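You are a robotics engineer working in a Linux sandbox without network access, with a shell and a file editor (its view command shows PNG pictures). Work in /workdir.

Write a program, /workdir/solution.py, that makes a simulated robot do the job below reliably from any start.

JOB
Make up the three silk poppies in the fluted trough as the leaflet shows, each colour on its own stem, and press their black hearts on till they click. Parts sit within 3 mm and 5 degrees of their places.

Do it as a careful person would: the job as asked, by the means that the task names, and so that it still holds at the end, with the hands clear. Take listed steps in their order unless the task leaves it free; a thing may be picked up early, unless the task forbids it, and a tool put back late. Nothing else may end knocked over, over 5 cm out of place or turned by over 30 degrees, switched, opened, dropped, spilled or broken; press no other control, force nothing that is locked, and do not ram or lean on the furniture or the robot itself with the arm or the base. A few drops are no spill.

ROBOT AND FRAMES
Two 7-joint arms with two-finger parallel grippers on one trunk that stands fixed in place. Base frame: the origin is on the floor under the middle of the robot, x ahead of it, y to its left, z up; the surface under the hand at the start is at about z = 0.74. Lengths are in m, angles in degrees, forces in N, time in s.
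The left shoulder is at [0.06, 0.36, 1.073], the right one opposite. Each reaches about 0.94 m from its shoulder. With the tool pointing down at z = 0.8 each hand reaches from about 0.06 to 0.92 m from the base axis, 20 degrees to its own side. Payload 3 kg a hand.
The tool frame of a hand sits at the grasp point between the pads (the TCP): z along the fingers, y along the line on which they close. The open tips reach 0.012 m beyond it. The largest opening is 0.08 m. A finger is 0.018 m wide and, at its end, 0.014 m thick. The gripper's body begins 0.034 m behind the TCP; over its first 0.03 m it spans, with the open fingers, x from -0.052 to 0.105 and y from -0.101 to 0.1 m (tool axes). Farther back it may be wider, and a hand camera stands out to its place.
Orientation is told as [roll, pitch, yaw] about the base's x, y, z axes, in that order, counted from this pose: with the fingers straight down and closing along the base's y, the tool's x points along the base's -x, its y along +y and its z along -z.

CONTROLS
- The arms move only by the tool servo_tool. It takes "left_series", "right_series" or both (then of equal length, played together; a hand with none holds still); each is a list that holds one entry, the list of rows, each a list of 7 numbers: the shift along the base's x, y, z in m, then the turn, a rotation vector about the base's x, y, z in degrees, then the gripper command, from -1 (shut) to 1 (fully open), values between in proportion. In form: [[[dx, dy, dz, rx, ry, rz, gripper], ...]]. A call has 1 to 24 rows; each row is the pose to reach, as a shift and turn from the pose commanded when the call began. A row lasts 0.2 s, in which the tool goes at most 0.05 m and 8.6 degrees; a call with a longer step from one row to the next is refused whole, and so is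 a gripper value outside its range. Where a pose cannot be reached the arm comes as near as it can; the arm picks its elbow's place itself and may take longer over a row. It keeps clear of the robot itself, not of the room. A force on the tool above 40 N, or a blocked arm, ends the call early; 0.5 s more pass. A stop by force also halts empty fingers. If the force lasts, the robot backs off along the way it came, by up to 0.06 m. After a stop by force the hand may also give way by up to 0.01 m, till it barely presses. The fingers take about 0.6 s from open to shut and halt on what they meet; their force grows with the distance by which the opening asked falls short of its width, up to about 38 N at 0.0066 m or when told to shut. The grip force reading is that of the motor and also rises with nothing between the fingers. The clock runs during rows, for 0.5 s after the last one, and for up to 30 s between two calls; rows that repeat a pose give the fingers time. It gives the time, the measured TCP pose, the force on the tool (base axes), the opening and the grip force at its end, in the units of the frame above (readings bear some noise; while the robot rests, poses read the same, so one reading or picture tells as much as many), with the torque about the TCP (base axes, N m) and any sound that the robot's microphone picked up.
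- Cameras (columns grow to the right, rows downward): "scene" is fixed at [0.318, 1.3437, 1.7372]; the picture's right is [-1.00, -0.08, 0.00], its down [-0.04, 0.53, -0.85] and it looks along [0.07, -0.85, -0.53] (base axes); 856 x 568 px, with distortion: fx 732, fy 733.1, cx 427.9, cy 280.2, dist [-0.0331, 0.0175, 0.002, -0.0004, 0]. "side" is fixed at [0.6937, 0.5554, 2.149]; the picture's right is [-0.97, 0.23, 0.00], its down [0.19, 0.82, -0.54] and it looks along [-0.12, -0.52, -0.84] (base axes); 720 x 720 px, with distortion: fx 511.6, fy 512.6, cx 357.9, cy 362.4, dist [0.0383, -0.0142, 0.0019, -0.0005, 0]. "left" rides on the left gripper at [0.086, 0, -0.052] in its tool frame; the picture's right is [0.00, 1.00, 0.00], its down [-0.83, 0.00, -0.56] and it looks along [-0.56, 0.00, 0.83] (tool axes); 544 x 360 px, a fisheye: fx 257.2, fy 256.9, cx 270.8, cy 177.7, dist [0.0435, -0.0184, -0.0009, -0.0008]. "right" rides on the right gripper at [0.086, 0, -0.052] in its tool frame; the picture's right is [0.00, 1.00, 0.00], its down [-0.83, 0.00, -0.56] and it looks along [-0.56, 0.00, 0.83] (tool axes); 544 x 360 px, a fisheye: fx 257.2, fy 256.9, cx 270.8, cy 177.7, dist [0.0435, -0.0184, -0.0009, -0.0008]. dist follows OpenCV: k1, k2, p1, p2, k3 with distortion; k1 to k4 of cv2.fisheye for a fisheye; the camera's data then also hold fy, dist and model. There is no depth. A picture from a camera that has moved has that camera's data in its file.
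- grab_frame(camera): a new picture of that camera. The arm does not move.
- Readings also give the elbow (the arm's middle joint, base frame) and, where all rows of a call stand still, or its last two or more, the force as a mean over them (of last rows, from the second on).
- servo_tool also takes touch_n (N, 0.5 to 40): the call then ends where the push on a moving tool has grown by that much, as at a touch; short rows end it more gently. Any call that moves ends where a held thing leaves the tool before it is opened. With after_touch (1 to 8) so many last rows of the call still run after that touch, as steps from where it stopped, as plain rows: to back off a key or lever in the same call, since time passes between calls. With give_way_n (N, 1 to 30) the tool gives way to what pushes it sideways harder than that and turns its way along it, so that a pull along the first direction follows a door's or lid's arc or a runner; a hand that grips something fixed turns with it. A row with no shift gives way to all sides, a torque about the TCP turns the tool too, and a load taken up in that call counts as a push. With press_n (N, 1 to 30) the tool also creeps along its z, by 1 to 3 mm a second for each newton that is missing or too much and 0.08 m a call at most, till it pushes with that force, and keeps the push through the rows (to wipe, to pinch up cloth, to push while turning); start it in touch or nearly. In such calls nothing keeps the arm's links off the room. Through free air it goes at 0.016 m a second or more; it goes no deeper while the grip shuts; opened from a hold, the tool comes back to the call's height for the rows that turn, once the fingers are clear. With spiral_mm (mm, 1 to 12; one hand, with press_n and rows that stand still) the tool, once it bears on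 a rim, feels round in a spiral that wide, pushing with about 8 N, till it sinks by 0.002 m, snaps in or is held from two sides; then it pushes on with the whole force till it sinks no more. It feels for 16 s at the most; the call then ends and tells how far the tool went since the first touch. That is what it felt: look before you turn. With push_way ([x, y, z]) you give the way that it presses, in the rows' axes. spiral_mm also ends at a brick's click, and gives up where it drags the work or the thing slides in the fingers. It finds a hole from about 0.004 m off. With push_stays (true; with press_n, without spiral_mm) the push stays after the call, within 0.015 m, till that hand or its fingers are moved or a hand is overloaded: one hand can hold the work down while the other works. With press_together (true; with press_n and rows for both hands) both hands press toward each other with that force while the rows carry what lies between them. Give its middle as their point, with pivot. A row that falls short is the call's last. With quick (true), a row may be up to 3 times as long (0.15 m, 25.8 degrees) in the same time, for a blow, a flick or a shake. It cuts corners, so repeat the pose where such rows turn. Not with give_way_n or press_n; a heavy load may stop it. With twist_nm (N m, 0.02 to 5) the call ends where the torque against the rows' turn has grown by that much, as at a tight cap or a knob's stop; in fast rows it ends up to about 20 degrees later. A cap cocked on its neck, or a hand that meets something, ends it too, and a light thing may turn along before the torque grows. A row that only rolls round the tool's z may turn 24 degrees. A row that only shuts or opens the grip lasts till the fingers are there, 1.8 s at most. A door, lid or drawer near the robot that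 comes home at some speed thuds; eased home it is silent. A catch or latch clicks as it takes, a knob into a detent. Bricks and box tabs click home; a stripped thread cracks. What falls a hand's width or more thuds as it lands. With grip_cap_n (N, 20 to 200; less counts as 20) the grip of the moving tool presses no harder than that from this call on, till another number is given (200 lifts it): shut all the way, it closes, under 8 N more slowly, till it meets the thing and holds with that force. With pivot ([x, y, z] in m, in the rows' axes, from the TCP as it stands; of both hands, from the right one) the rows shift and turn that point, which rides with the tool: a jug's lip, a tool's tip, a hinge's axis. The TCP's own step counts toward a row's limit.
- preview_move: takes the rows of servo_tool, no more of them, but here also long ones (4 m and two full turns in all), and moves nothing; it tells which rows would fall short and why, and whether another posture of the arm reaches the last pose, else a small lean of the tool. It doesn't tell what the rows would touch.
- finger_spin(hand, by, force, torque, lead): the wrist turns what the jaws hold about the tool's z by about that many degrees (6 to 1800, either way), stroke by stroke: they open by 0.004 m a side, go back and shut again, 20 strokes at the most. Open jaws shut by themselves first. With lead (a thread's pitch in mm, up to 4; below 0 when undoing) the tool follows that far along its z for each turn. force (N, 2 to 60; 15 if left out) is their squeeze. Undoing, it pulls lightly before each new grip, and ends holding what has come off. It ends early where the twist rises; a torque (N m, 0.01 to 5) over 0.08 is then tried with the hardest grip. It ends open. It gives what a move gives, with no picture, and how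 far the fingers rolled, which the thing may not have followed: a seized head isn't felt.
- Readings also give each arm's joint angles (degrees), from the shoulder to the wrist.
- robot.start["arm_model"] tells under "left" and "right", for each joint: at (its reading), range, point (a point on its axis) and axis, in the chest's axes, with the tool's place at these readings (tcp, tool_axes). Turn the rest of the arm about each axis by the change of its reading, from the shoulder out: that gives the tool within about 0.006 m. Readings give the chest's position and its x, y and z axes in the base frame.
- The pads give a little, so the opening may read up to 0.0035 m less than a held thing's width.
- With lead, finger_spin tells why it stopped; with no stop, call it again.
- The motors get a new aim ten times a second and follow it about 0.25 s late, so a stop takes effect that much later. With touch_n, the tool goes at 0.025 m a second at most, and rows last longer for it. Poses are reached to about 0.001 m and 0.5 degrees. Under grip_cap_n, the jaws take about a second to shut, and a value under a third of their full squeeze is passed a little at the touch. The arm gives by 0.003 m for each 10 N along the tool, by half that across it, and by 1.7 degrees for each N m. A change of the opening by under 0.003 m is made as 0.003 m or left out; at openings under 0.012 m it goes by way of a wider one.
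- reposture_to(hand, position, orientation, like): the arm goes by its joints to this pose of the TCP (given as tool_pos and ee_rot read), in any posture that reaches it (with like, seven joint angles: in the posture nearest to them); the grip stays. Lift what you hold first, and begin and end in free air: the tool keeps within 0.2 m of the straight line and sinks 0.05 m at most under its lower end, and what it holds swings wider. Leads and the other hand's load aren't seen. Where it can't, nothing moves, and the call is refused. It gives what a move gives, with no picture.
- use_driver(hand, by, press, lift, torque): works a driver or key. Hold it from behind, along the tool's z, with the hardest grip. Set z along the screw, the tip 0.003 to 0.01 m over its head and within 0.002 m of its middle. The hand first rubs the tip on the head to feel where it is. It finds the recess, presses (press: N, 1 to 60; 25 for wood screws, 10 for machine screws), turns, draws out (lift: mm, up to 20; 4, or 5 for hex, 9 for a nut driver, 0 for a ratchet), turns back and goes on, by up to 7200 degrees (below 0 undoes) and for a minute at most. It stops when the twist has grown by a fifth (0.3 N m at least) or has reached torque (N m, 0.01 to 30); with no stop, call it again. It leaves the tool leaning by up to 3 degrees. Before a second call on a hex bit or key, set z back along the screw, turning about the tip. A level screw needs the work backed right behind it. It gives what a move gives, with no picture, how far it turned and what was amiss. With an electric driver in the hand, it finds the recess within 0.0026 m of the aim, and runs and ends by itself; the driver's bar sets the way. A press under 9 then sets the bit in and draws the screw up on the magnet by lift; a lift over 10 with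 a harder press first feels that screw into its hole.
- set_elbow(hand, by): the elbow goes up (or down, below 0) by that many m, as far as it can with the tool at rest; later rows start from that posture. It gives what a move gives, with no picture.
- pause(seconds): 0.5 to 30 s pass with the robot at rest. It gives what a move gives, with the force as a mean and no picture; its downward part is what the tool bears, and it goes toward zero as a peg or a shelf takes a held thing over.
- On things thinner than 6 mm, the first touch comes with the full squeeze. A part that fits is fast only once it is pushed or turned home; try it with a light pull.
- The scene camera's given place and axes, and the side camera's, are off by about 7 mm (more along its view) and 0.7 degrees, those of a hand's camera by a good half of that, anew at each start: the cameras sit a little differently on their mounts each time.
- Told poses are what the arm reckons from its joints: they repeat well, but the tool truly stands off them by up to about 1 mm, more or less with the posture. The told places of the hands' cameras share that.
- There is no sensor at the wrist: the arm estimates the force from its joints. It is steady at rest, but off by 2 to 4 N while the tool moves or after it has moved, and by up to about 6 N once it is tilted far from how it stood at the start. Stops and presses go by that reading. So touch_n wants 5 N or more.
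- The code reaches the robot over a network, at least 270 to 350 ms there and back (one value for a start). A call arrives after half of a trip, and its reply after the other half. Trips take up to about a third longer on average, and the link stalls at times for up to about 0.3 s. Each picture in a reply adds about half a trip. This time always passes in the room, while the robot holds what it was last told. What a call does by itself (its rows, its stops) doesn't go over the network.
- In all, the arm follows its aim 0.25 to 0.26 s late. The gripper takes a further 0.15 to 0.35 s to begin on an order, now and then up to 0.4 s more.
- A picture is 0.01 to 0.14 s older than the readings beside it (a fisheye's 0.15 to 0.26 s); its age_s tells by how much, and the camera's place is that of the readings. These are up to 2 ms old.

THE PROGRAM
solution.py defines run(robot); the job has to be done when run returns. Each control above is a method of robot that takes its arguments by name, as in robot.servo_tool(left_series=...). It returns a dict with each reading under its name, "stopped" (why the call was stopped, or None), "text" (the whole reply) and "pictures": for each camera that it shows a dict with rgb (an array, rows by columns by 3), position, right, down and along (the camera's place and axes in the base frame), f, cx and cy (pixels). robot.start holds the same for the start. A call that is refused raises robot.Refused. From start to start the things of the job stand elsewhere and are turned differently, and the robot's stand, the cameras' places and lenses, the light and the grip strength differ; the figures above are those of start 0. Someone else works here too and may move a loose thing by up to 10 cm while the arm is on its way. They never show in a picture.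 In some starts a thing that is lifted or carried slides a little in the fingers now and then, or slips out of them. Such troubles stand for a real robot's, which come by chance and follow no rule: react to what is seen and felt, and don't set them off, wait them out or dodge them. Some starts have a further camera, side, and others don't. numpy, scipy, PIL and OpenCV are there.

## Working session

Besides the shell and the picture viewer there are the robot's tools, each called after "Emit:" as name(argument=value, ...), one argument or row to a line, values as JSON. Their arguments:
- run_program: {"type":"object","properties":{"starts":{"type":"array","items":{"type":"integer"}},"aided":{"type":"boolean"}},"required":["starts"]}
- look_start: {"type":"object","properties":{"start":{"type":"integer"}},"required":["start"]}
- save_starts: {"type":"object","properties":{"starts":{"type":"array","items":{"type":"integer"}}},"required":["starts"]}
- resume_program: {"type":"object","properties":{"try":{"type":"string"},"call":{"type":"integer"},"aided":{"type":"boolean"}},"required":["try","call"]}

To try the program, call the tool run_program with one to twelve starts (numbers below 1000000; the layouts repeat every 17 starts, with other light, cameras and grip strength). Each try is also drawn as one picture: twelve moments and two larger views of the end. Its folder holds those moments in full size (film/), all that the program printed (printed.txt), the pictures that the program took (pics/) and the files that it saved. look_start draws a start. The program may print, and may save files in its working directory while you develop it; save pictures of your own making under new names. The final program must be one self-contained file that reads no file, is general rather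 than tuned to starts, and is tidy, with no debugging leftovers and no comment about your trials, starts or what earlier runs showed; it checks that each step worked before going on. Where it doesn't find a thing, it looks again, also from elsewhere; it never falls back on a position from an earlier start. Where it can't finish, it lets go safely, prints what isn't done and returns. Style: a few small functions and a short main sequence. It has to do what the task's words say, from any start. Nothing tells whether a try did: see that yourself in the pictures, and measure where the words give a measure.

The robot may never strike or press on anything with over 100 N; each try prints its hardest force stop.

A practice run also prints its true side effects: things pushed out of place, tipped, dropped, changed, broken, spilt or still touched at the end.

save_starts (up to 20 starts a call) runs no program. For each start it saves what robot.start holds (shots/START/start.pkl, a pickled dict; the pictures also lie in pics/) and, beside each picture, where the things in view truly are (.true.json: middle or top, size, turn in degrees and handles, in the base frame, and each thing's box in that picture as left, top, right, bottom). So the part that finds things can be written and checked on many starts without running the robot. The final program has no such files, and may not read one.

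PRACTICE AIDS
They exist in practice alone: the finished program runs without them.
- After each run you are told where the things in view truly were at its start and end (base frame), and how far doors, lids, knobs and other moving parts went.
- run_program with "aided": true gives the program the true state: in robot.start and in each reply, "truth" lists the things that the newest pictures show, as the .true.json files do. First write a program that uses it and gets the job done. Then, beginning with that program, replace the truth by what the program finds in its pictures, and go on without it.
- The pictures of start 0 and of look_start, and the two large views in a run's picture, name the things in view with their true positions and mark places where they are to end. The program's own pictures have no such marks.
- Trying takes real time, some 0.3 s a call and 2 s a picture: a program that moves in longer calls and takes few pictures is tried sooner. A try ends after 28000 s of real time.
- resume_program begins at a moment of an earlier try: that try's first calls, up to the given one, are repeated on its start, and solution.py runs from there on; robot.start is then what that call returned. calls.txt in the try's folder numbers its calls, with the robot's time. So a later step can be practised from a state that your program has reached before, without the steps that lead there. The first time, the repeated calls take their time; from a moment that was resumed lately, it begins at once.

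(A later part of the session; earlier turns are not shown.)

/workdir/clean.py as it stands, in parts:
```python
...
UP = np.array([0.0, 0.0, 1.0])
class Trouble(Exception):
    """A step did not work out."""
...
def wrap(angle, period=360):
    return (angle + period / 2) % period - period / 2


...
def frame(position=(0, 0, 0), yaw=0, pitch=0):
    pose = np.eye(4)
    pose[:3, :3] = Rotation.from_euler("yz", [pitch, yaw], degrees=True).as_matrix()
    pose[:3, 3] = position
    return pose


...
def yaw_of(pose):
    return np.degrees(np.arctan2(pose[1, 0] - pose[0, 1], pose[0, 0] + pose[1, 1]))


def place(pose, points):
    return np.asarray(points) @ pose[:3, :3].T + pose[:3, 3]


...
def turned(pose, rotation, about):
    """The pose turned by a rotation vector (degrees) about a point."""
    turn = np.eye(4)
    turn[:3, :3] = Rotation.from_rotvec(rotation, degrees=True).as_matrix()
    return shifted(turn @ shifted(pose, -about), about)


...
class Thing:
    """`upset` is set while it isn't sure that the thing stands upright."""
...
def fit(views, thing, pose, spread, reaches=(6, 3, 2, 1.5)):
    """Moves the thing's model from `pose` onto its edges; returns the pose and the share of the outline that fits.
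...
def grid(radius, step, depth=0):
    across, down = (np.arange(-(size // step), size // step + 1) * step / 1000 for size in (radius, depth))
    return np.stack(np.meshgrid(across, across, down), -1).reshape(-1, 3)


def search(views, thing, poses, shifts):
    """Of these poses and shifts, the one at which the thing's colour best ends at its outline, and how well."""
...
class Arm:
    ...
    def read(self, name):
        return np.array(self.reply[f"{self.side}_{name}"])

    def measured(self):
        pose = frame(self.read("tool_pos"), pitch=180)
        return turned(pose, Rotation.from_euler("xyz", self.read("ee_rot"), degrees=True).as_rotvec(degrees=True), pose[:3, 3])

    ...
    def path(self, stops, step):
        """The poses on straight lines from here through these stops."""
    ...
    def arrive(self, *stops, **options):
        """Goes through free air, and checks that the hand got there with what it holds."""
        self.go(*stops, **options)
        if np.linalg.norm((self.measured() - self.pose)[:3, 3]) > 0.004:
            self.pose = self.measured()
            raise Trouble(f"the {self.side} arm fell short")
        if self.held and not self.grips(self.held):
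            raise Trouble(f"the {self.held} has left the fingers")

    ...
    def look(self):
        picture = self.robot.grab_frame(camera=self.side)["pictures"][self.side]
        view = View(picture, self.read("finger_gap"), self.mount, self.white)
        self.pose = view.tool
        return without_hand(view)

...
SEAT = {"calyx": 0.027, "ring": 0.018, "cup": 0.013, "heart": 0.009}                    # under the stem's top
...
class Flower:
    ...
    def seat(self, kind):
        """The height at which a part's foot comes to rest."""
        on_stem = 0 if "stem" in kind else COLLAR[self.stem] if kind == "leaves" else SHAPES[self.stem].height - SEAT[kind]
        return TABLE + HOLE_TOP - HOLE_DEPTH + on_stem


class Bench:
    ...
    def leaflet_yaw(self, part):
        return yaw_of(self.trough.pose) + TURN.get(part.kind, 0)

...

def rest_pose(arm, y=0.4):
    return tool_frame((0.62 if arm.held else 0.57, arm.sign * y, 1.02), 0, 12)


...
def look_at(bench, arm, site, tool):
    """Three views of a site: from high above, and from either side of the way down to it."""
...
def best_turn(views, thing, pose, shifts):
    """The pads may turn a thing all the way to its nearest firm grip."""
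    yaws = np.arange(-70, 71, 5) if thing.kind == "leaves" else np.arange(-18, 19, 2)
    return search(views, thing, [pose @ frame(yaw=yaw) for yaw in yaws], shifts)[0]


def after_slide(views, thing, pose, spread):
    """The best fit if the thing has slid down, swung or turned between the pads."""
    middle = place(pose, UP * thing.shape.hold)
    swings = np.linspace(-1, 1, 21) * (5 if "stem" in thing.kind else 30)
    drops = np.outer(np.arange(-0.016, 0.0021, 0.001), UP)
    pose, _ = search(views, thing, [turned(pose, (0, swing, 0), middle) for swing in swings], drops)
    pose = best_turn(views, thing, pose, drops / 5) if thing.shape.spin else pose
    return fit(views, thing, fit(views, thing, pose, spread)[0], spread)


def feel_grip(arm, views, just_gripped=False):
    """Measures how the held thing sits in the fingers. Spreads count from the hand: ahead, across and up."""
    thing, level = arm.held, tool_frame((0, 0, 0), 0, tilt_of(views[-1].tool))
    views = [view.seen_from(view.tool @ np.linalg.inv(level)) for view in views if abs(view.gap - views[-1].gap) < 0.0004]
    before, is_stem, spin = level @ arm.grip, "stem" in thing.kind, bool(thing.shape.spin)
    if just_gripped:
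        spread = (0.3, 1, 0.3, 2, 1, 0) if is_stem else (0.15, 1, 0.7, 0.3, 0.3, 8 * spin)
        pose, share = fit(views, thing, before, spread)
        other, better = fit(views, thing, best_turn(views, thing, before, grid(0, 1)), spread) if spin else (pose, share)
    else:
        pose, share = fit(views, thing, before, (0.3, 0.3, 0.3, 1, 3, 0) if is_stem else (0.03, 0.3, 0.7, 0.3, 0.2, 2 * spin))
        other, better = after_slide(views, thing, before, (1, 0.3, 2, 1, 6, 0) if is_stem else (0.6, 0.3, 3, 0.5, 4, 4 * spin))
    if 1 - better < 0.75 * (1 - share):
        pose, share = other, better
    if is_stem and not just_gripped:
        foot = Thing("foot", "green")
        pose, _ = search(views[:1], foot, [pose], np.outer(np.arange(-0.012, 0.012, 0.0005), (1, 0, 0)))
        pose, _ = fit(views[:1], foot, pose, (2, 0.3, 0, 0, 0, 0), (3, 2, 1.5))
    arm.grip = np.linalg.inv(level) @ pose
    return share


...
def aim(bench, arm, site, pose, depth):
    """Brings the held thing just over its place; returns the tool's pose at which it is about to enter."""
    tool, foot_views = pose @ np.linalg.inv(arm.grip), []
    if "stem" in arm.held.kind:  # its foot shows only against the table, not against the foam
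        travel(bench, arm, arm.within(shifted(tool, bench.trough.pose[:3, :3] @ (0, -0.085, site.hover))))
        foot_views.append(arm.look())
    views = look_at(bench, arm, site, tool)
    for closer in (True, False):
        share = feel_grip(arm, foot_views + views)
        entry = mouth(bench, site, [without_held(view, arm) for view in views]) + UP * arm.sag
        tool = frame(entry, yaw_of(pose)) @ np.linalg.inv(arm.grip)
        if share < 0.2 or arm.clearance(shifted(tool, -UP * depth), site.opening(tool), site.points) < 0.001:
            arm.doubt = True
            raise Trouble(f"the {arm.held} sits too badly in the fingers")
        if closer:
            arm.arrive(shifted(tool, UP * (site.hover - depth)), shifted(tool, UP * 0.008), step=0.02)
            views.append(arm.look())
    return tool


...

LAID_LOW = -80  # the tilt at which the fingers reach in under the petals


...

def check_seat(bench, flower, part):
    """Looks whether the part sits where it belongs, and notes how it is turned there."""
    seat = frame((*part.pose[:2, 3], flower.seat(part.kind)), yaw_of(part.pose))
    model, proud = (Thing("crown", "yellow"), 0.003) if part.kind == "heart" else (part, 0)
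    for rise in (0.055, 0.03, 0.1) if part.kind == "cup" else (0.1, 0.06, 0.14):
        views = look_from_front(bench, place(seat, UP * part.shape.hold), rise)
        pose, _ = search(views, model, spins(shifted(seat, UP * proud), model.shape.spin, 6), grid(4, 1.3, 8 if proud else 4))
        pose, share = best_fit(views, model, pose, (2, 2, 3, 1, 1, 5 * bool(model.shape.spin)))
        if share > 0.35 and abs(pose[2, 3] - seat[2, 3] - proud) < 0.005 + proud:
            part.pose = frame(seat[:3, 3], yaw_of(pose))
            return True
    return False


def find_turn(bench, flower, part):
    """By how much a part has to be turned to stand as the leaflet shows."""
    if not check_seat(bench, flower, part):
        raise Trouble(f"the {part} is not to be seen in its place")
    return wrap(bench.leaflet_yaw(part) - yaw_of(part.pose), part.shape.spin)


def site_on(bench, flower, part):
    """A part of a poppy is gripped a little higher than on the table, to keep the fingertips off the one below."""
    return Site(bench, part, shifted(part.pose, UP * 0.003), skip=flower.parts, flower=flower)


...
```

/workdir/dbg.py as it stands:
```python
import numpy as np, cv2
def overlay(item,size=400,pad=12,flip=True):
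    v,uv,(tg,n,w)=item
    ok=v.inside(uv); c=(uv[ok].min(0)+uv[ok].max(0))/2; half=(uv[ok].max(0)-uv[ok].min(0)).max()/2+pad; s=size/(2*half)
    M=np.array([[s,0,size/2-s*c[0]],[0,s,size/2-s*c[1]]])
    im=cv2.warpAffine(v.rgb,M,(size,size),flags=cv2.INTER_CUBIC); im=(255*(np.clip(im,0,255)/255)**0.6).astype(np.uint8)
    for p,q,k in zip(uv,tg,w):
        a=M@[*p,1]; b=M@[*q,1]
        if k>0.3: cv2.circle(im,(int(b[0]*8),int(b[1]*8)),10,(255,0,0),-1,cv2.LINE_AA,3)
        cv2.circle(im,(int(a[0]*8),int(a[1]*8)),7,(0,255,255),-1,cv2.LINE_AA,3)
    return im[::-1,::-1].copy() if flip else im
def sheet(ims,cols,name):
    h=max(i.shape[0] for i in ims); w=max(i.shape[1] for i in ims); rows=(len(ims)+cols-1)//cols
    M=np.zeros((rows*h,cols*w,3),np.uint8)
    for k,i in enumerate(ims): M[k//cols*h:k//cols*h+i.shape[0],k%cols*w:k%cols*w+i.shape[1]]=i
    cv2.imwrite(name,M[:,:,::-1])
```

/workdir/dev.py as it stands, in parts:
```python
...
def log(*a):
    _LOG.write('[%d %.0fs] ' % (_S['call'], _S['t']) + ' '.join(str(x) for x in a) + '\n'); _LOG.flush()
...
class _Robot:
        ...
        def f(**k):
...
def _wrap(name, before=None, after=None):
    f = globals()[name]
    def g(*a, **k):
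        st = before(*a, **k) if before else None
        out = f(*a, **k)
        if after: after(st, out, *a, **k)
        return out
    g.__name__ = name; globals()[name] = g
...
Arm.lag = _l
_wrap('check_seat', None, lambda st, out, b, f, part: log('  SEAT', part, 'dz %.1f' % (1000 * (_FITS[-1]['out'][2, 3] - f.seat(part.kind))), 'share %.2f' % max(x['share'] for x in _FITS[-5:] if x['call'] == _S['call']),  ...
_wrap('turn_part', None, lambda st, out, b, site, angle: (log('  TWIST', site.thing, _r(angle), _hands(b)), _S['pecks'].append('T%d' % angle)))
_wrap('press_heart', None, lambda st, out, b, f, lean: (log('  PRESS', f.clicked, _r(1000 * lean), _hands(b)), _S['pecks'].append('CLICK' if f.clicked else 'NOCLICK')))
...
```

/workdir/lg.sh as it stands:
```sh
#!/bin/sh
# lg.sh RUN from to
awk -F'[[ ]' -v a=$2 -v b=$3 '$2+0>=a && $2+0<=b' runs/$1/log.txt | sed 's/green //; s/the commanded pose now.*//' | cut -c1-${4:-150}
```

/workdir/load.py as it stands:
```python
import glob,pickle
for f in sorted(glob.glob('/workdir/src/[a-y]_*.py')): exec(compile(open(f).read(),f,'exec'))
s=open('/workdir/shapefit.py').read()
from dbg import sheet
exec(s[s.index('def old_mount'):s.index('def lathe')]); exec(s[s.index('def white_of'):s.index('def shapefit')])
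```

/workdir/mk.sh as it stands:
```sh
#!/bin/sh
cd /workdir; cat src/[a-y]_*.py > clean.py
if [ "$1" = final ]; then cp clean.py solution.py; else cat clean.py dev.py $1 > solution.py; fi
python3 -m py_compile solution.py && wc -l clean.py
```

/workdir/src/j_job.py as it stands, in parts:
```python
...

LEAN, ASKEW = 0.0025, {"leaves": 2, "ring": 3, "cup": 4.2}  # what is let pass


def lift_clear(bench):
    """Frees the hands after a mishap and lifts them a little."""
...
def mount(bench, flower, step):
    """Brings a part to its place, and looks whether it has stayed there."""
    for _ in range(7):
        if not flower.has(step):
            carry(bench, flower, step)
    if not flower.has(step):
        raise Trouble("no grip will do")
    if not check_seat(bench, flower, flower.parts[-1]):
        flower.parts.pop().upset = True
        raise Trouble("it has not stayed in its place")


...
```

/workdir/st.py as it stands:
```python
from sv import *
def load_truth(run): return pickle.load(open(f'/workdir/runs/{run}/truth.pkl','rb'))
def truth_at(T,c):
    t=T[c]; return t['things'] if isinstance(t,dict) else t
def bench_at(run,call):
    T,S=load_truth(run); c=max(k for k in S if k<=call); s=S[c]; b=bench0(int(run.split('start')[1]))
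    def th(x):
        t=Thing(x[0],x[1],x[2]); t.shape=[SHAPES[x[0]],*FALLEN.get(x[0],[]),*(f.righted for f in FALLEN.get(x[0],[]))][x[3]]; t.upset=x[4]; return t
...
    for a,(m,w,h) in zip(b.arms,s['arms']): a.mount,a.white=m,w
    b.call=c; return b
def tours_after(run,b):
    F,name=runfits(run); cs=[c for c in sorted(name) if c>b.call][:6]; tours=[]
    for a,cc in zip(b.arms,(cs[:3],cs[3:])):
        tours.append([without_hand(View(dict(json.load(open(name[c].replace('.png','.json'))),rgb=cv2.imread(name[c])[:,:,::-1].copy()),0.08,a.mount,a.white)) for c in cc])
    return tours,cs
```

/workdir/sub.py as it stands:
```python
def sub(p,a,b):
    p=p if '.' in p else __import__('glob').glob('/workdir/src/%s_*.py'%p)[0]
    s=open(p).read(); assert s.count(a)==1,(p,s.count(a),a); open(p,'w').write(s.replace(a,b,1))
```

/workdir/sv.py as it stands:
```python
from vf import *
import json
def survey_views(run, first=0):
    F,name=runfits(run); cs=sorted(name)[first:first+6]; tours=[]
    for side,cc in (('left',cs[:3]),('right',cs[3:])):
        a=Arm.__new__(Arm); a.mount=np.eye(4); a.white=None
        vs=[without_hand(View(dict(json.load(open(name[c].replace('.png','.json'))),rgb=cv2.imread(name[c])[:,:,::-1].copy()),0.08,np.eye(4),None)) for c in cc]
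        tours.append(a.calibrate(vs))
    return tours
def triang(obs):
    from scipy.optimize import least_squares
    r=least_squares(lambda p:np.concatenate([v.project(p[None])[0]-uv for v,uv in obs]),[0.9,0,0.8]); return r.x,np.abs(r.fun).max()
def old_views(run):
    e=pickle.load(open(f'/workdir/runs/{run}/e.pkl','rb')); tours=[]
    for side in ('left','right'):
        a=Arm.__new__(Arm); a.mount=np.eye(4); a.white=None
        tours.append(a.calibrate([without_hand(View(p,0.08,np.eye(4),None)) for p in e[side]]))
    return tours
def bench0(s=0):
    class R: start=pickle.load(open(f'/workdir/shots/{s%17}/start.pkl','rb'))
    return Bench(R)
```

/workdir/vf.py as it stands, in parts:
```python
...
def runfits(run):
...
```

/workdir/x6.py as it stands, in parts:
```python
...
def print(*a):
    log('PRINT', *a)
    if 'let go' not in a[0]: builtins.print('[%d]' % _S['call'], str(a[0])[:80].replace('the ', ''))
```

```bash
cd /workdir && grep -n -E "red cup|TWIST" runs/047_start371/log.txt | tail -12 | cut -c1-200; cat t25.py; ./lg.sh 047_start374 560 600 200 | head -20
```

```text
169:[505 876s] SURVEY trough [729.8, -52.6, 740.0] y-101.9 l0.0 | green calyx [784.3, 107.9, 739.4] y-0.5 l0.0; green calyx [605.5, 73.2, 740.0] y1.2 l0.0; blue ring [860.8, -152.6, 740.3] y63.0 l0.0;
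196:[577 1019s] SURVEY trough [711.5, -32.1, 740.0] y-100.9 l0.0 | blue ring [861.6, -151.9, 740.0] y62.8 l0.0; cream ring [752.7, -448.2, 740.1] y-0.4 l0.0; red ring [770.7, -322.2, 740.0] y4.7 l0.0;
256:[730 1316s] PICK red cup right [575.4, -417.7, 739.3] y2.3 l0.0 h10 t15 room 23 score 23.2
257:[736 1338s]   locate red cup 3 [575.0, -417.1, 739.2] y-70.0 l0.0 d [-0.4, 0.6, -0.1] share 0.85
258:[740 1344s]   grip red cup 1 [-1.2, 0.0, -24.4] rot[-0.0, -0.0, -79.9] d [0.0, 0.1, 0.2] share 0.66 gap 37.0 sag -0.6
260:[747 1356s]   grip red cup 3 [-1.3, 0.1, -24.2] rot[-0.1, 0.2, -80.2] d [-0.0, 0.1, 0.2] share 0.65 gap 37.0 sag -0.7
262:[749 1359s]   grip red cup 4 [-1.3, 0.1, -24.2] rot[-0.1, 0.3, -80.4] d [-0.0, -0.0, 0.0] share 0.64 gap 37.0 sag -0.7
265:[752 1364s]   PECK red cup (0.0, 0.0)
266:[758 1373s]   SEAT red cup dz -1.5 share 0.41 True yaw err 1.9
307:[868 1554s]   SEAT red cup dz -3.6 share 0.38 True yaw err 5.2
308:[876 1573s]   TWIST red cup -5.2 right h-65 t15
309:[880 1579s]   SEAT red cup dz -2.0 share 0.45 True yaw err -2.7
from st import *
NM={'leaves':'leaf pair','ring':'wide petal ring','cup':'small petal cup'}
res={}
for run in sorted(os.path.basename(p) for p in glob.glob('runs/%s*'%sys.argv[1])):
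    F=pickle.load(open(f'runs/{run}/fits.pkl','rb')); T,S=load_truth(run); by={}
    for i,f in enumerate(F):
        if f['who']=='check_seat' and f['kind'] in NM: by.setdefault(f['call'],[]).append((f['share'],i))
    for c,l in by.items():
        i=max(l)[1]; f=F[i]; tt=[t for t in truth_at(T,c) if t['name']==NM[f['kind']] and np.linalg.norm(np.subtract(t['centre'],f['out'][:3,3]))<0.025]
        if tt:
            e=wrap(yaw_of(f['out'])-tt[0]['yaw'],SHAPES[f['kind']].spin); res.setdefault(f['kind'],[]).append((e,run[-3:],i,f['colour'],round(f['share'],2)))
for k,v in res.items():
    e=np.array([x[0] for x in v]); ok=np.abs(e)<10; print(k,len(e),'mean %.1f sd %.1f'%(e[ok].mean(),e[ok].std()),[(round(x[0],1),*x[1:]) for x in v if abs(x[0])>2.2])
[561 918s]   locate foam 1 [732.7, 28.2, 740.0] y-70.5 l0.0 d [-1.1, 0.7, -0.0] share 0.89
[561 918s] PRINT the ring of the blue poppy: the trough was in the way and has been slid aside
[574 938s] SURVEY trough [732.9, 28.3, 740.0] y-70.7 l0.0 | blue ring [880.9, -151.4, 739.8] y34.6 l0.0; cream ring [771.9, -329.4, 739.9] y13.5 l0.0; red ring [871.1, -281.9, 739.8] y-0.9 l0.0; blue 
[574 938s] PICK blue ring right [880.9, -151.4, 739.8] y34.6 l0.0 h-117 t-45 room 12 score 10.7
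[581 964s]   locate blue ring 3 [881.2, -155.6, 741.1] y-39.8 l0.0 d [0.3, -4.2, 1.3] share 0.90
[585 970s]   grip blue ring 1 [0.3, 0.1, -16.4] rot[-0.0, 0.0, 77.0] d [0.2, 0.1, -0.4] share 0.87 gap 54.9 sag -0.2
[586 972s]  DROP [640.0, -60.0, 740.0] y-112.0 l0.0 h171 t-45 room 12
[586 972s] PRINT the ring of the blue poppy: the right hand has no clear way
[587 978s] PRINT the ring of the blue poppy: the right hand has no clear way
[595 997s] SURVEY trough [732.9, 28.3, 740.0] y-70.7 l0.0 | blue ring [881.2, -155.6, 740.0] y-39.8 l0.0; cream ring [771.9, -329.4, 739.9] y13.5 l0.0; red ring [871.1, -281.9, 739.8] y-0.9 l0.0; blue
[595 997s]  DROP [640.0, -60.0, 740.0] y-112.0 l0.0 h171 t-45 room 12
[599 1016s]   grip blue ring 1 [0.4, 0.0, -16.5] rot[-0.0, -0.2, 76.9] d [0.0, -0.0, -0.1] share 0.84 gap 54.9 sag 0.7
```

```bash
cd /workdir && python3 vf.py 047_start371 list | awk '$2==758 || $2==868 || $2==880'; python3 t25.py 041; python3 t25.py 040
```

```text
297 758 check_seat cup [756, 758] 0.41
298 758 check_seat cup [756, 758] 0.24
299 758 check_seat cup [756, 758] 0.29
300 758 check_seat cup [756, 758] 0.26
301 758 check_seat cup [756, 758] 0.23
347 868 check_seat cup [866, 868] 0.38
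348 868 check_seat cup [866, 868] 0.35
349 868 check_seat cup [866, 868] 0.38
350 868 check_seat cup [866, 868] 0.36
351 868 check_seat cup [866, 868] 0.35
352 880 check_seat cup [878, 880] 0.32
353 880 check_seat cup [878, 880] 0.26
354 880 check_seat cup [878, 880] 0.33
355 880 check_seat cup [878, 880] 0.45
356 880 check_seat cup [878, 880] 0.24
leaves 169 mean 0.0 sd 0.6 [(np.float64(-2.5), '343', 122, 'green', np.float64(0.8))]
ring 69 mean 0.0 sd 0.6 []
cup 69 mean 0.0 sd 1.0 [(np.float64(3.1), '342', 317, 'red', np.float64(0.41)), (np.float64(3.9), '345', 278, 'red', np.float64(0.45)), (np.float64(-2.3), '345', 302, 'cream', np.float64(0.46))]
leaves 95 mean 0.1 sd 1.1 [(np.float64(-8.3), '323', 88, 'green', np.float64(0.74))]
ring 36 mean 0.1 sd 0.6 []
cup 40 mean 0.0 sd 0.8 [(np.float64(-30.8), '328', 240, 'cream', np.float64(0.22)), (np.float64(-29.1), '328', 288, 'cream', np.float64(0.27)), (np.float64(21.7), '339', 209, 'blue', np.float64(0.28)), (np.float64(32.6), '339', 279, 'blue', np.float64(0.27)), (np.float64(2.5), '339', 282, 'blue', np.float64(0.47))]
```

```bash
cd /workdir && COLS=4 SZ=300 python3 vf.py 047_start371 297 347 349 355
```

```text
(no output)
```

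View /workdir/v/o.png

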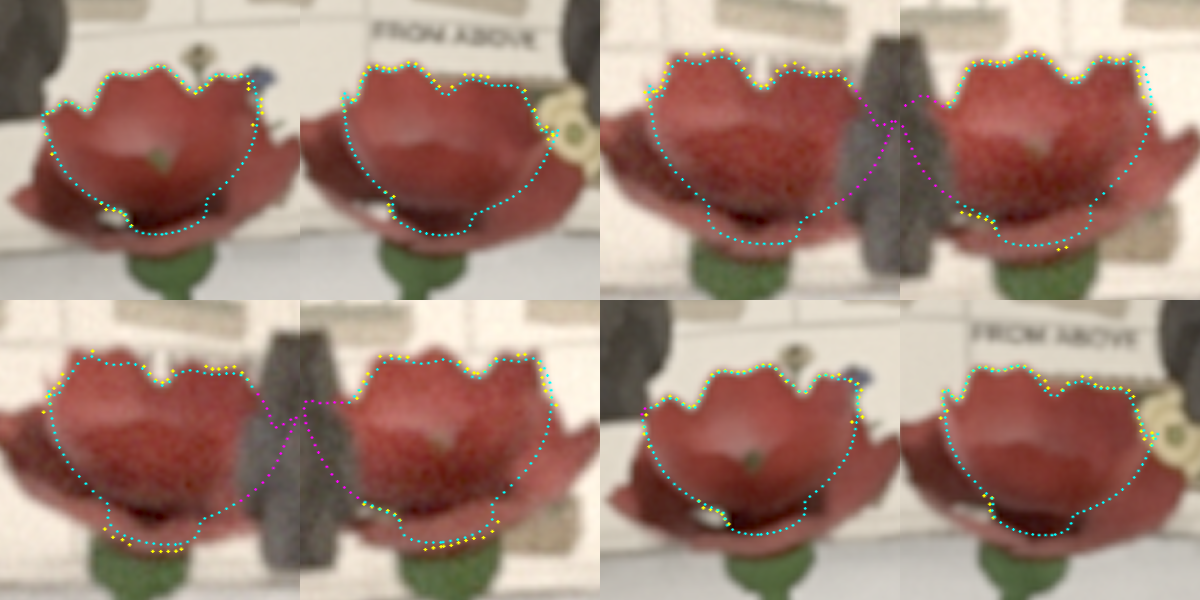

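```bash
cd /workdir && cat st.py load.py; cat > t29.py <<'E'
from st import *
def slide2(views, thing, pose, swing):
    is_stem, middle = "stem" in thing.kind, place(pose, UP * thing.shape.hold)
    spread = (0.3, 0.3, 2, 1, 0.3 + swing / 5, 0) if is_stem else (0.6, 0.3, 3, 0.5, 1.5 + swing / 12, 4 * bool(thing.shape.spin))
    drops = np.outer(np.arange(-0.036 if is_stem else -0.016, 0.0021, 0.001), UP)
    swings = np.unique(np.linspace(-swing, swing, 21)) / (4 if is_stem else 1)
    pose, _ = search(views, thing, [turned(pose, (0, swing, 0), middle) for swing in swings], drops)
    pose = best_turn(views, thing, pose, drops / 5) if thing.shape.spin else pose
    return fit(views, thing, fit(views, thing, pose, spread)[0], spread)
def lp(P): return '%s rot%s' % (np.round(P[:3, 3] * 1000,1), np.round(Rotation.from_matrix(P[:3, :3]).as_euler('zyx', degrees=True)[::-1],1))
for run,call in [('047_start375',551),('047_start376',156),('041_start346',196),('041_start346',216),('041_start340',523),('041_start344',66),('047_start381',331),('047_start379',432),('039_start308',451),('040_start333',91)]:
    F,name=runfits(run); f=[f for f in F if f['call']==call and f['who']=='feel_grip'][0]; views=f['get'](); th=Thing(f['kind'],f['colour'])
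    print(run,call,f['kind'],'before',lp(f['pose']),'fit',lp(f['out']),round(f['share'],2))
    for sw in (0,30):
        p,s=slide2(views,th,f['pose'],sw); print('   ',sw,lp(p),round(s,2))
E
OMP_NUM_THREADS=1 python3 t29.py
```

```text
from sv import *
def load_truth(run): return pickle.load(open(f'/workdir/runs/{run}/truth.pkl','rb'))
def truth_at(T,c):
    t=T[c]; return t['things'] if isinstance(t,dict) else t
def bench_at(run,call):
    T,S=load_truth(run); c=max(k for k in S if k<=call); s=S[c]; b=bench0(int(run.split('start')[1]))
    def th(x):
        t=Thing(x[0],x[1],x[2]); t.shape=[SHAPES[x[0]],*FALLEN.get(x[0],[]),*(f.righted for f in FALLEN.get(x[0],[]))][x[3]]; t.upset=x[4]; return t
    b.trough,b.rack,b.leaflet=map(th,s['large']); b.parts=list(map(th,s['loose'])); b.mirages=s['mirages']
    for f,p in zip(b.flowers,s['flowers']): f.parts=list(map(th,p)); b.parts+=f.parts
    for a,(m,w,h) in zip(b.arms,s['arms']): a.mount,a.white=m,w
    b.call=c; return b
def tours_after(run,b):
    F,name=runfits(run); cs=[c for c in sorted(name) if c>b.call][:6]; tours=[]
    for a,cc in zip(b.arms,(cs[:3],cs[3:])):
        tours.append([without_hand(View(dict(json.load(open(name[c].replace('.png','.json'))),rgb=cv2.imread(name[c])[:,:,::-1].copy()),0.08,a.mount,a.white)) for c in cc])
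    return tours,cs
import glob,pickle
for f in sorted(glob.glob('/workdir/src/[a-y]_*.py')): exec(compile(open(f).read(),f,'exec'))
s=open('/workdir/shapefit.py').read()
from dbg import sheet
exec(s[s.index('def old_mount'):s.index('def lathe')]); exec(s[s.index('def white_of'):s.index('def shapefit')])
047_start375 551 calyx before [  0.1   0.1 -16.3] rot[ 0.2 -0.  12. ] fit [  0.  -0. -17.] rot[ 0.2  0.  12. ] 0.37
    0 [ -0.4  -0.  -16.7] rot[-0.6  6.4 12. ] 0.9
    30 [ -2.7  -0.4 -16.7] rot[-0.3 31.2 11.9] 0.84
047_start376 156 short stem before [   0.2   -0.5 -106.3] rot[-0.3 -0.1 12. ] fit [  -0.8   -0.3 -106.4] rot[-0.1  0.5 12. ] 0.64
    0 [   0.4   -0.4 -127.9] rot[-0.2 -0.2 12. ] 0.79
    30 [  11.3   -0.4 -132.1] rot[-0.2 -6.5 12. ] 0.93
041_start346 196 leaves before [  0.1   0.1 -21. ] rot[ 0.000e+00  1.000e-01 -1.788e+02] fit [  0.1   0.2 -20.9] rot[ 1.000e-01  2.000e-01 -1.788e+02] 0.61
    0 [ -0.5   0.1 -20.7] rot[-1.000e-01  5.000e-01 -1.788e+02] 0.6
    30 [ -6.1  -0.2 -17. ] rot[  -1.    30.2 -177.2] 0.75
041_start346 216 leaves before [  3.2  -0.2 -17.7] rot[  -0.9    0.  -177.6] fit [  3.2  -0.2 -19.8] rot[-9.000e-01  1.000e-01  1.798e+02] 0.51
    0 [  2.9  -0.3 -19.8] rot[ -0.9   2.3 177.2] 0.53
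    30 [  8.   -0.  -17.3] rot[  -0.7  -22.1 -172.3] 0.67
041_start340 523 leaves before [  0.6   0.  -20. ] rot[ 2.000e-01 -1.000e-01  1.705e+02] fit [  0.6   0.  -18.7] rot[ 3.000e-01 -1.000e-01  1.733e+02] 0.35
    0 [ -0.2  -0.  -18.6] rot[  0.2   1.8 173.8] 0.45
    30 [ -2.9   0.  -19.3] rot[  0.2  15.4 175.1] 0.59
041_start344 66 long stem before [  10.7    0.3 -164.5] rot[0.  0.3 3.7] fit [   4.8    0.2 -164.6] rot[-0.   2.4  3.7] 0.7
    0 [   7.9    0.2 -175.2] rot[0.  1.1 3.7] 0.71
    30 [ 1.200e+00  1.000e-01 -1.716e+02] rot[-0.   3.6  3.7] 0.74
047_start381 331 calyx before [ -0.3  -0.2 -14.8] rot[ 0.1  0.1 20.3] fit [ -0.3  -0.2 -18.1] rot[ 0.1  0.2 20.3] 0.95
    0 [ -0.2  -0.1 -18.1] rot[ 0.   1.4 20.3] 0.95
    30 [ -0.3  -0.1 -18.1] rot[ 0.1  1.6 20.3] 0.98
047_start379 432 ring before [ -0.6   0.6 -21. ] rot[-0.5 -0.  -1.3] fit [ -0.6   0.7 -22.2] rot[-0.6 -0.  -1.2] 0.05
    0 [  1.   -0.5 -28.3] rot[ 0.2 -3.   0.9] 0.52
    30 [  1.1  -0.6 -28.4] rot[ 0.3 -3.   1.3] 0.53
039_start308 451 ring before [ -0.6  -0.  -16.8] rot[  -0.2    0.5 -108.4] fit [ -0.6  -0.3 -18.2] rot[  -0.2    0.5 -111.1] 0.04
    0 [ -0.4  -0.3 -24. ] rot[  -0.4    0.5 -107.7] 0.48
    30 [ -0.3  -0.3 -24.1] rot[  -0.4    0.4 -107.8] 0.49
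040_start333 91 long stem before [  -9.4   -0.4 -163.7] rot[-0.2 -0.2  4.1] fit [ -10.2   -0.5 -163.5] rot[-0.2  0.3  4.1] 0.8
    0 [  -9.7   -0.5 -158.1] rot[-0.2  0.2  4.1] 0.86
    30 [  -7.3   -0.5 -159.8] rot[-0.1 -0.6  4.1] 0.87
```

```bash
cd /workdir && python3 - <<'E'
from sub import sub
sub('h', '''def after_slide(views, thing, pose, spread):
    """The best fit if the thing has slid down, swung or turned between the pads."""
    middle = place(pose, UP * thing.shape.hold)
    swings = np.linspace(-1, 1, 21) * (5 if "stem" in thing.kind else 30)
    drops = np.outer(np.arange(-0.016, 0.0021, 0.001), UP)
    pose, _ = search(views, thing, [turned(pose, (0, swing, 0), middle) for swing in swings], drops)
    pose = best_turn(views, thing, pose, drops / 5) if thing.shape.spin else pose
    return fit(views, thing, fit(views, thing, pose, spread)[0], spread)
''', '''def after_slide(views, thing, pose, swing):
    """The best fit if the thing has slid down or turned between the pads, and swung by up to this angle."""
    is_stem, spin, middle = "stem" in thing.kind, bool(thing.shape.spin), place(pose, UP * thing.shape.hold)
    spread = (0.3, 0.3, 2, 1, 0.3 + swing, 0) if is_stem else (0.6, 0.3, 3, 0.5, 1.5 + swing / 12, 4 * spin)
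    drops = np.outer(np.arange(-0.036 if is_stem else -0.016, 0.0021, 0.001), UP)
    pose, _ = search(views, thing, [turned(pose, (0, angle, 0), middle) for angle in set(np.linspace(-swing, swing, 21))], drops)
    pose = best_turn(views, thing, pose, drops / 5) if spin else pose
    return fit(views, thing, fit(views, thing, pose, spread)[0], spread)
''')
sub('h', '''    """Measures how the held thing sits in the fingers. Spreads count from the hand: ahead, across and up."""
''', '''    """Measures how the held thing sits in the fingers; a bolder guess has to fit clearly better.
    Spreads count from the hand: ahead, across and up."""
''')
sub('h', '''        other, better = fit(views, thing, best_turn(views, thing, before, grid(0, 1)), spread) if spin else (pose, share)
''', '''        guesses = [fit(views, thing, best_turn(views, thing, before, grid(0, 1)), spread)] if spin else []
''')
sub('h', '''        other, better = after_slide(views, thing, before, (1, 0.3, 2, 1, 6, 0) if is_stem else (0.6, 0.3, 3, 0.5, 4, 4 * spin))
    if 1 - better < 0.75 * (1 - share):
        pose, share = other, better
''', '''        guesses = [after_slide(views, thing, before, swing) for swing in (0, 7 if is_stem else 30)]
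    for other, better in guesses:
        if 1 - better < 0.77 * (1 - share):
            pose, share = other, better
''')
sub('h', '''        foot_views.append(arm.look())
    views = look_at(bench, arm, site, tool)
''', '''        foot_views.append(arm.look())
        feel_grip(arm, foot_views)
        tool = pose @ np.linalg.inv(arm.grip)
    views = look_at(bench, arm, site, tool)
''')
sub('e', '''        if np.linalg.norm((self.measured() - self.pose)[:3, 3]) > 0.004:''', '''        if np.linalg.norm((self.measured() - self.pose)[:3, 3]) > 0.006:''')
sub('f', '''def rest_pose(arm, y=0.4):''', '''def rest_pose(arm, y=0.47):''')
sub('h', '''def check_seat(bench, flower, part):
    """Looks whether the part sits where it belongs, and notes how it is turned there."""
''', '''def seat_views(bench, flower, part):
    """Looks from one height after another whether the part sits where it belongs; if so, yields how it is turned."""
''')
sub('h', '''            part.pose = frame(seat[:3, 3], yaw_of(pose))
            return True
    return False


def find_turn(bench, flower, part):
    """By how much a part has to be turned to stand as the leaflet shows."""
    if not check_seat(bench, flower, part):
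        raise Trouble(f"the {part} is not to be seen in its place")
    return wrap(bench.leaflet_yaw(part) - yaw_of(part.pose), part.shape.spin)
''', '''            part.pose = frame(seat[:3, 3], yaw_of(pose))
            yield yaw_of(pose)


def find_turn(bench, flower, part):
    """By how much a part has to be turned to stand as the leaflet shows. A cup hardly shows against its ring,
    so one that seems askew is looked at again."""
    turns = []
    for yaw in seat_views(bench, flower, part):
        turns.append(wrap(bench.leaflet_yaw(part) - yaw, part.shape.spin))
        if part.kind != "cup" or abs(np.median(turns)) <= ASKEW["cup"]:
            break
    if not turns:
        raise Trouble(f"the {part} is not to be seen in its place")
    return np.median(turns)
''')
sub('j', '''    if not check_seat(bench, flower, flower.parts[-1]):''', '''    if next(seat_views(bench, flower, flower.parts[-1]), None) is None:''')
sub('j', '''LEAN, ASKEW = 0.0025, {"leaves": 2, "ring": 3, "cup": 4.2}  # what is let pass


''', '')
sub('h', '''LAID_LOW = -80  # the tilt at which the fingers reach in under the petals
''', '''LEAN, ASKEW = 0.0025, {"leaves": 2, "ring": 3, "cup": 3.5}  # what is let pass
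LAID_LOW = -80                                              # the tilt at which the fingers reach in under the petals
''')
s=open('dev.py').read()
a=s.index("_wrap('check_seat'"); b=s.index("_wrap('turn_part'")
s=s[:a]+'''_sv = seat_views
def seat_views(b, f, part):
    log('  SEAT?', part)
    for yaw in _sv(b, f, part):
        log('  SEAT', part, 'dz %.1f' % (1000 * (_FITS[-1]['out'][2, 3] - f.seat(part.kind))), 'share %.2f' % max(x['share'] for x in _FITS[-5:] if x['call'] == _S['call']), 'yaw err %.1f' % wrap(yaw - b.leaflet_yaw(part), part.shape.spin or 1))
        yield yaw
'''+s[b:]
open('dev.py','w').write(s)
E
sed -i "s/f\['who'\]=='check_seat'/f['who'] in ('check_seat','seat_views')/" t25.py; head -8 src/j_job.py; ./mk.sh
```

```text
# ---------------------------------------------------------------- the job

def lift_clear(bench):
    """Frees the hands after a mishap and lifts them a little."""
    for arm in bench.arms:
        if arm.held and not arm.grips(arm.held):
1553 clean.py
```

```bash
cd /workdir && for r in runs/037_* runs/040_start324; do echo $r; grep -n -E "LETGO|left the tool" $r/log.txt | head -2 | cut -c1-150; done; cat > t30.py <<'E'
from st import *
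ims=[]
for run in sorted(os.path.basename(p) for p in glob.glob('runs/037*'))+['040_start324']:
    L=open(f'runs/{run}/log.txt').read().split('\n'); i=[k for k,l in enumerate(L) if 'LETGO' in l or 'left the tool' in l]
    if not i: continue
    c=int(L[i[0]][1:].split()[0]); F,name=runfits(run); cs=[x for x in sorted(name) if x>c][:6]
    im=cv2.imread(name[cs[0]])[::-1,::-1,::-1]; im=(255*(im/255)**0.7).astype(np.uint8)[40:340]; ims.append(np.ascontiguousarray(im)); print(run,c,cs)
sheet(ims,2,'v/o.png')
E
python3 t30.py
```

```text
runs/037_start11
18:[55 101s] LETGO green long stem [776.7, 157.6, 1000.0] y-17.6 l165.3
runs/037_start12
18:[57 101s] LETGO green long stem [729.4, -39.2, 1010.3] y-45.0 l165.5
runs/037_start2
29:[83 139s] LETGO green short stem [716.2, 72.1, 960.0] y-32.2 l165.1
runs/037_start4
17:[54 100s] LETGO green medium stem [744.2, -109.6, 960.0] y20.3 l165.0
runs/037_start7
18:[57 98s] LETGO green long stem [715.3, -28.3, 1010.7] y-38.2 l165.2
runs/037_start8
7:[27 52s] LETGO green medium stem [802.7, 155.9, 1040.0] y39.1 l150.4
runs/040_start324
6:[25 51s]    ! stopped in row 8 (left hand): the held thing left the tool; the commanded pose is now the measured one ['heard: thud'] [2.3, -0.2, 0.5
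7:[25 51s] PRINT the stem of the blue poppy: the left arm stopped: stopped in row 8 (left hand): the held thing left the tool; the commanded pose is n
037_start11 55 [58, 60, 62, 64, 66, 68]
037_start12 57 [60, 62, 64, 66, 68, 70]
037_start2 83 [87, 89, 91, 93, 95, 97]
037_start4 54 [59, 61, 63, 65, 67, 69]
037_start7 57 [60, 62, 64, 66, 68, 70]
037_start8 27 [30, 32, 34, 36, 38, 40]
040_start324 25 [28, 30, 32, 34, 36, 38]
```

View /workdir/v/o.png

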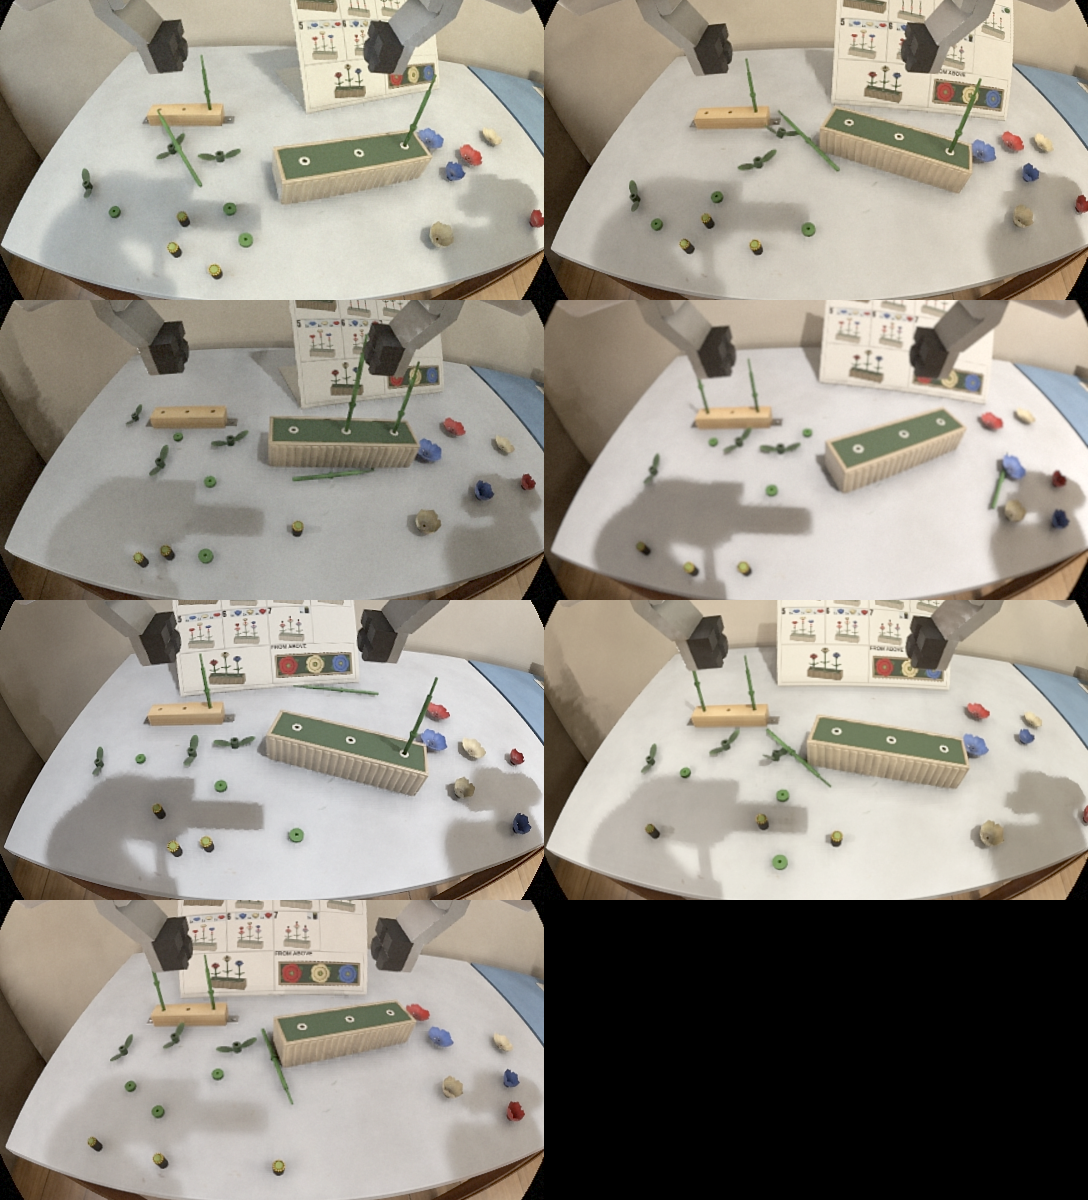

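```bash
cd /workdir && grep -h -E "LETGO|EXAMINE|RIGHT|DROP.*t-|_ |stopped" runs/044_*/log.txt | grep -A0 -E "heart" | cut -c1-140 | head -60; grep -n -A14 "LETGO black heart" runs/044_start365/log.txt | cut -c1-160
```

```text
[741 1328s] LETGO black heart [759.5, -29.2, 1066.8] y-28.0 l164.7
[824 1463s]  EXAMINE black heart [560.1, 245.7, 740.4] y-0.0 l0.0 0
--
[732 1399s] LETGO black heart [654.1, 44.8, 985.9] y2.0 l165.1
[753 1443s]  EXAMINE black heart [596.8, 161.3, 739.3] y0.3 l0.0 0
[760 1456s]  EXAMINE black heart [652.3, 44.6, 739.4] y-1.8 l0.0 0
[768 1478s]  EXAMINE black heart [587.9, 204.9, 739.9] y0.1 l0.0 0
--
[899 1792s] LETGO black heart [698.2, -46.3, 1012.2] y-51.3 l164.9
[1008 2000s]  EXAMINE black heart [623.7, 68.5, 738.8] y45.5 l0.0 1
[1008 2000s] RIGHT black heart left [623.7, 68.5, 738.8] y45.5 l0.0 h46 t-49 room 0 score 0.0
[1033 2062s]  EXAMINE black heart [697.3, -295.2, 739.1] y129.2 l0.0 1
[1033 2062s] RIGHT black heart right [697.3, -295.2, 739.1] y129.2 l0.0 h-51 t31 room 9 score 5.0
[1033 2062s] RIGHT black heart right [697.3, -295.2, 739.1] y129.2 l0.0 h-51 t31 room 9 score 5.0
--
[1078 2179s]  EXAMINE black heart [683.9, -290.6, 739.9] y-34.7 l0.0 1
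[1078 2179s] RIGHT black heart right [683.9, -290.6, 739.9] y-34.7 l0.0 h145 t31 room 10 score 4.8
[1078 2179s] RIGHT black heart right [683.9, -290.6, 739.9] y-34.7 l0.0 h145 t31 room 10 score 4.8
--
[1103 2273s]  EXAMINE black heart [634.3, 70.6, 739.3] y-52.3 l0.0 1
[1103 2273s] RIGHT black heart right [634.3, 70.6, 739.3] y-52.3 l0.0 h128 t31 room 0 score 0.0
[1125 2323s]  EXAMINE black heart [693.3, 295.9, 739.2] y-145.1 l0.0 1
[1125 2323s] RIGHT black heart left [693.3, 295.9, 739.2] y-145.1 l0.0 h35 t31 room 10 score 4.9
[1125 2323s] RIGHT black heart left [693.3, 295.9, 739.2] y-145.1 l0.0 h35 t31 room 10 score 4.9
--
[1148 2400s]  EXAMINE black heart [708.9, 311.0, 739.1] y-135.0 l0.0 1
[1148 2400s] RIGHT black heart left [708.9, 311.0, 739.1] y-135.0 l0.0 h45 t31 room 10 score 4.9
[1148 2400s] RIGHT black heart left [708.9, 311.0, 739.1] y-135.0 l0.0 h45 t31 room 10 score 4.9
--
[1136 2249s] LETGO black heart [779.2, -150.9, 1036.2] y13.8 l164.9
[1156 2282s]  EXAMINE black heart [631.6, 235.3, 740.1] y-1.1 l0.0 0
264:[899 1792s] LETGO black heart [698.2, -46.3, 1012.2] y-51.3 l164.9
265-[899 1792s] PRINT heart blue: let go
266-[913 1812s] SURVEY trough [749.7, -33.7, 740.0] y-103.2 l0.0 | cream cup [642.4, 346.0, 739.8] y116.3 l0.0 A1; black heart [891.8, 222.1, 740.3] y-94.6 l0.0
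267-[920 1831s] PRINT heart blue: the black heart is not where it seemed to be
268-[928 1844s]    elbow left
269-[935 1854s] SURVEY trough [749.7, -33.7, 740.0] y-103.2 l0.0 | cream cup [648.7, 346.1, 740.1] y-18.4 l0.0 A1; black heart [890.4, 226.8, 740.5] y-95.1 l0.0
270-[942 1872s] PRINT heart blue: the black heart is not where it seemed to be
271-[948 1882s]    elbow left
272-[956 1893s] SURVEY trough [749.7, -33.7, 740.0] y-103.2 l0.0 | cream cup [643.3, 346.4, 739.9] y120.3 l0.0 A1; black heart [890.5, 224.2, 740.4] y-105.8 l0.
273-[957 1903s]    elbow left
274-[962 1910s]    elbow left
275-[964 1911s] PRINT heart blue: the black heart is not where it seemed to be
276-[978 1933s] SURVEY trough [749.7, -33.7, 740.0] y-103.2 l0.0 | cream cup [642.6, 345.2, 740.1] y120.2 l0.0 A1; black heart [892.5, 220.7, 740.5] y-94.3 l0.0
277-[985 1950s] PRINT heart blue: the black heart is not where it seemed to be
278-[991 1960s]    elbow left
```

```bash
cd /workdir && ./mk.sh
./lg.sh 044_start365 1030 1082 170; python3 vf.py 044_start365 list | awk '$2>=1033 && $2<=1080' | head -30; sed -n 1034,1052p runs/044_start365/calls.txt | tr '\n' ';'
```

```text
1553 clean.py
[1033 2062s]  EXAMINE black heart [697.3, -295.2, 739.1] y129.2 l0.0 1
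[1033 2062s] RIGHT black heart right [697.3, -295.2, 739.1] y129.2 l0.0 h-51 t31 room 9 score 5.0
[1033 2062s] RIGHT black heart right [697.3, -295.2, 739.1] y129.2 l0.0 h-51 t31 room 9 score 5.0
[1036 2098s]    elbow right
[1039 2101s]    elbow right
[1041 2102s]   locate black heart 3 [697.1, -295.2, 739.2] y127.3 l0.0 d [-0.3, -0.1, 0.1] share 0.74
[1045 2109s]  DROP [700.0, -300.0, 740.0] y136.0 l0.0 h-44 t-51 room 4
[1052 2136s]    elbow right
[1055 2139s]    elbow right
[1057 2141s] PRINT heart blue: the black heart is not where it seemed to be
[1057 2141s] PRINT Not done: heart blue.
[1072 2163s] SURVEY trough [749.7, -33.7, 740.0] y-103.2 l0.0 | cream cup [838.2, 303.9, 740.0] y-14.2 l0.0 A1; black heart None; black heart [684.2, -290.9, 739.9] y-36.
[1078 2179s]  EXAMINE black heart [683.9, -290.6, 739.9] y-34.7 l0.0 1
[1078 2179s] RIGHT black heart right [683.9, -290.6, 739.9] y-34.7 l0.0 h145 t31 room 10 score 4.8
[1078 2179s] RIGHT black heart right [683.9, -290.6, 739.9] y-34.7 l0.0 h145 t31 room 10 score 4.8
[1081 2217s]    elbow right
323 1033 lay_over heart [1028, 1031, 1033] 0.16
324 1033 lay_over heart [1028, 1031, 1033] 0.73
325 1041 locate heart [1035, 1038, 1041] 0.74
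326 1057 lay_over heart [1051, 1054, 1057] 0.08
327 1057 lay_over heart [1051, 1054, 1057] 0.42
328 1078 lay_over heart [1074, 1076, 1078] 0.22
329 1078 lay_over heart [1074, 1076, 1078] 0.69
1034 2095.3 s servo_tool;1035 2095.7 s grab_frame;1036 2097.5 s set_elbow;1037 2099.0 s servo_tool;1038 2099.4 s grab_frame;1039 2100.9 s set_elbow;1040 2102.4 s servo_tool;1041 2102.8 s grab_frame;1042 2104.2 s servo_tool;1043 2105.8 s servo_tool;1044 2107.5 s servo_tool;1045 2109.2 s servo_tool;1046 2121.8 s servo_tool;1047 2124.3 s servo_tool;1048 2125.8 s servo_tool;1049 2127.2 s servo_tool;1050 2134.0 s servo_tool;1051 2134.3 s grab_frame;1052 2135.8 s set_elbow;
```

```bash
cd /workdir && COLS=3 SZ=330 python3 vf.py 044_start365 325 329; ./lg.sh 044_start365 1082 1150 130 | grep -v elbow
```

```text
[1085 2222s]   locate black heart 3 [683.6, -290.4, 739.4] y-35.5 l0.0 d [-0.3, 0.3, -0.6] share 0.68
[1089 2228s]  DROP [640.0, 60.0, 740.0] y-56.0 l0.0 h124 t-51 room 4
[1103 2273s]  EXAMINE black heart [634.3, 70.6, 739.3] y-52.3 l0.0 1
[1103 2273s] RIGHT black heart right [634.3, 70.6, 739.3] y-52.3 l0.0 h128 t31 room 0 score 0.0
[1103 2273s] PICK black heart left [634.3, 70.6, 739.3] y-52.3 l0.0 h-52 t15 room 22 score 6.5
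[1109 2294s]   locate black heart 3 [634.5, 70.1, 739.4] y-50.3 l0.0 d [0.2, -0.6, 0.1] share 0.73
[1113 2301s]   grip black heart 1 [-4.5, -0.1, -16.4] rot[0.2, 0.0, -0.7] d [-0.0, -0.1, -0.7] share 0.68 gap 12.8 sag -0.8
[1114 2303s]  DROP [700.0, 300.0, 740.0] y32.0 l0.0 h33 t15 room 23
[1125 2323s]  EXAMINE black heart [693.3, 295.9, 739.2] y-145.1 l0.0 1
[1125 2323s] RIGHT black heart left [693.3, 295.9, 739.2] y-145.1 l0.0 h35 t31 room 10 score 4.9
[1125 2323s] RIGHT black heart left [693.3, 295.9, 739.2] y-145.1 l0.0 h35 t31 room 10 score 4.9
[1133 2365s]   locate black heart 3 [693.8, 296.7, 738.4] y-147.1 l0.0 d [0.5, 0.8, -0.8] share 0.73
[1137 2372s]  DROP [700.0, 300.0, 740.0] y-140.0 l0.0 h40 t-51 room 5
[1148 2400s]  EXAMINE black heart [708.9, 311.0, 739.1] y-135.0 l0.0 1
[1148 2400s] RIGHT black heart left [708.9, 311.0, 739.1] y-135.0 l0.0 h45 t31 room 10 score 4.9
[1148 2400s] RIGHT black heart left [708.9, 311.0, 739.1] y-135.0 l0.0 h45 t31 room 10 score 4.9
[1148 2400s] Traceback (most recent call last):
```

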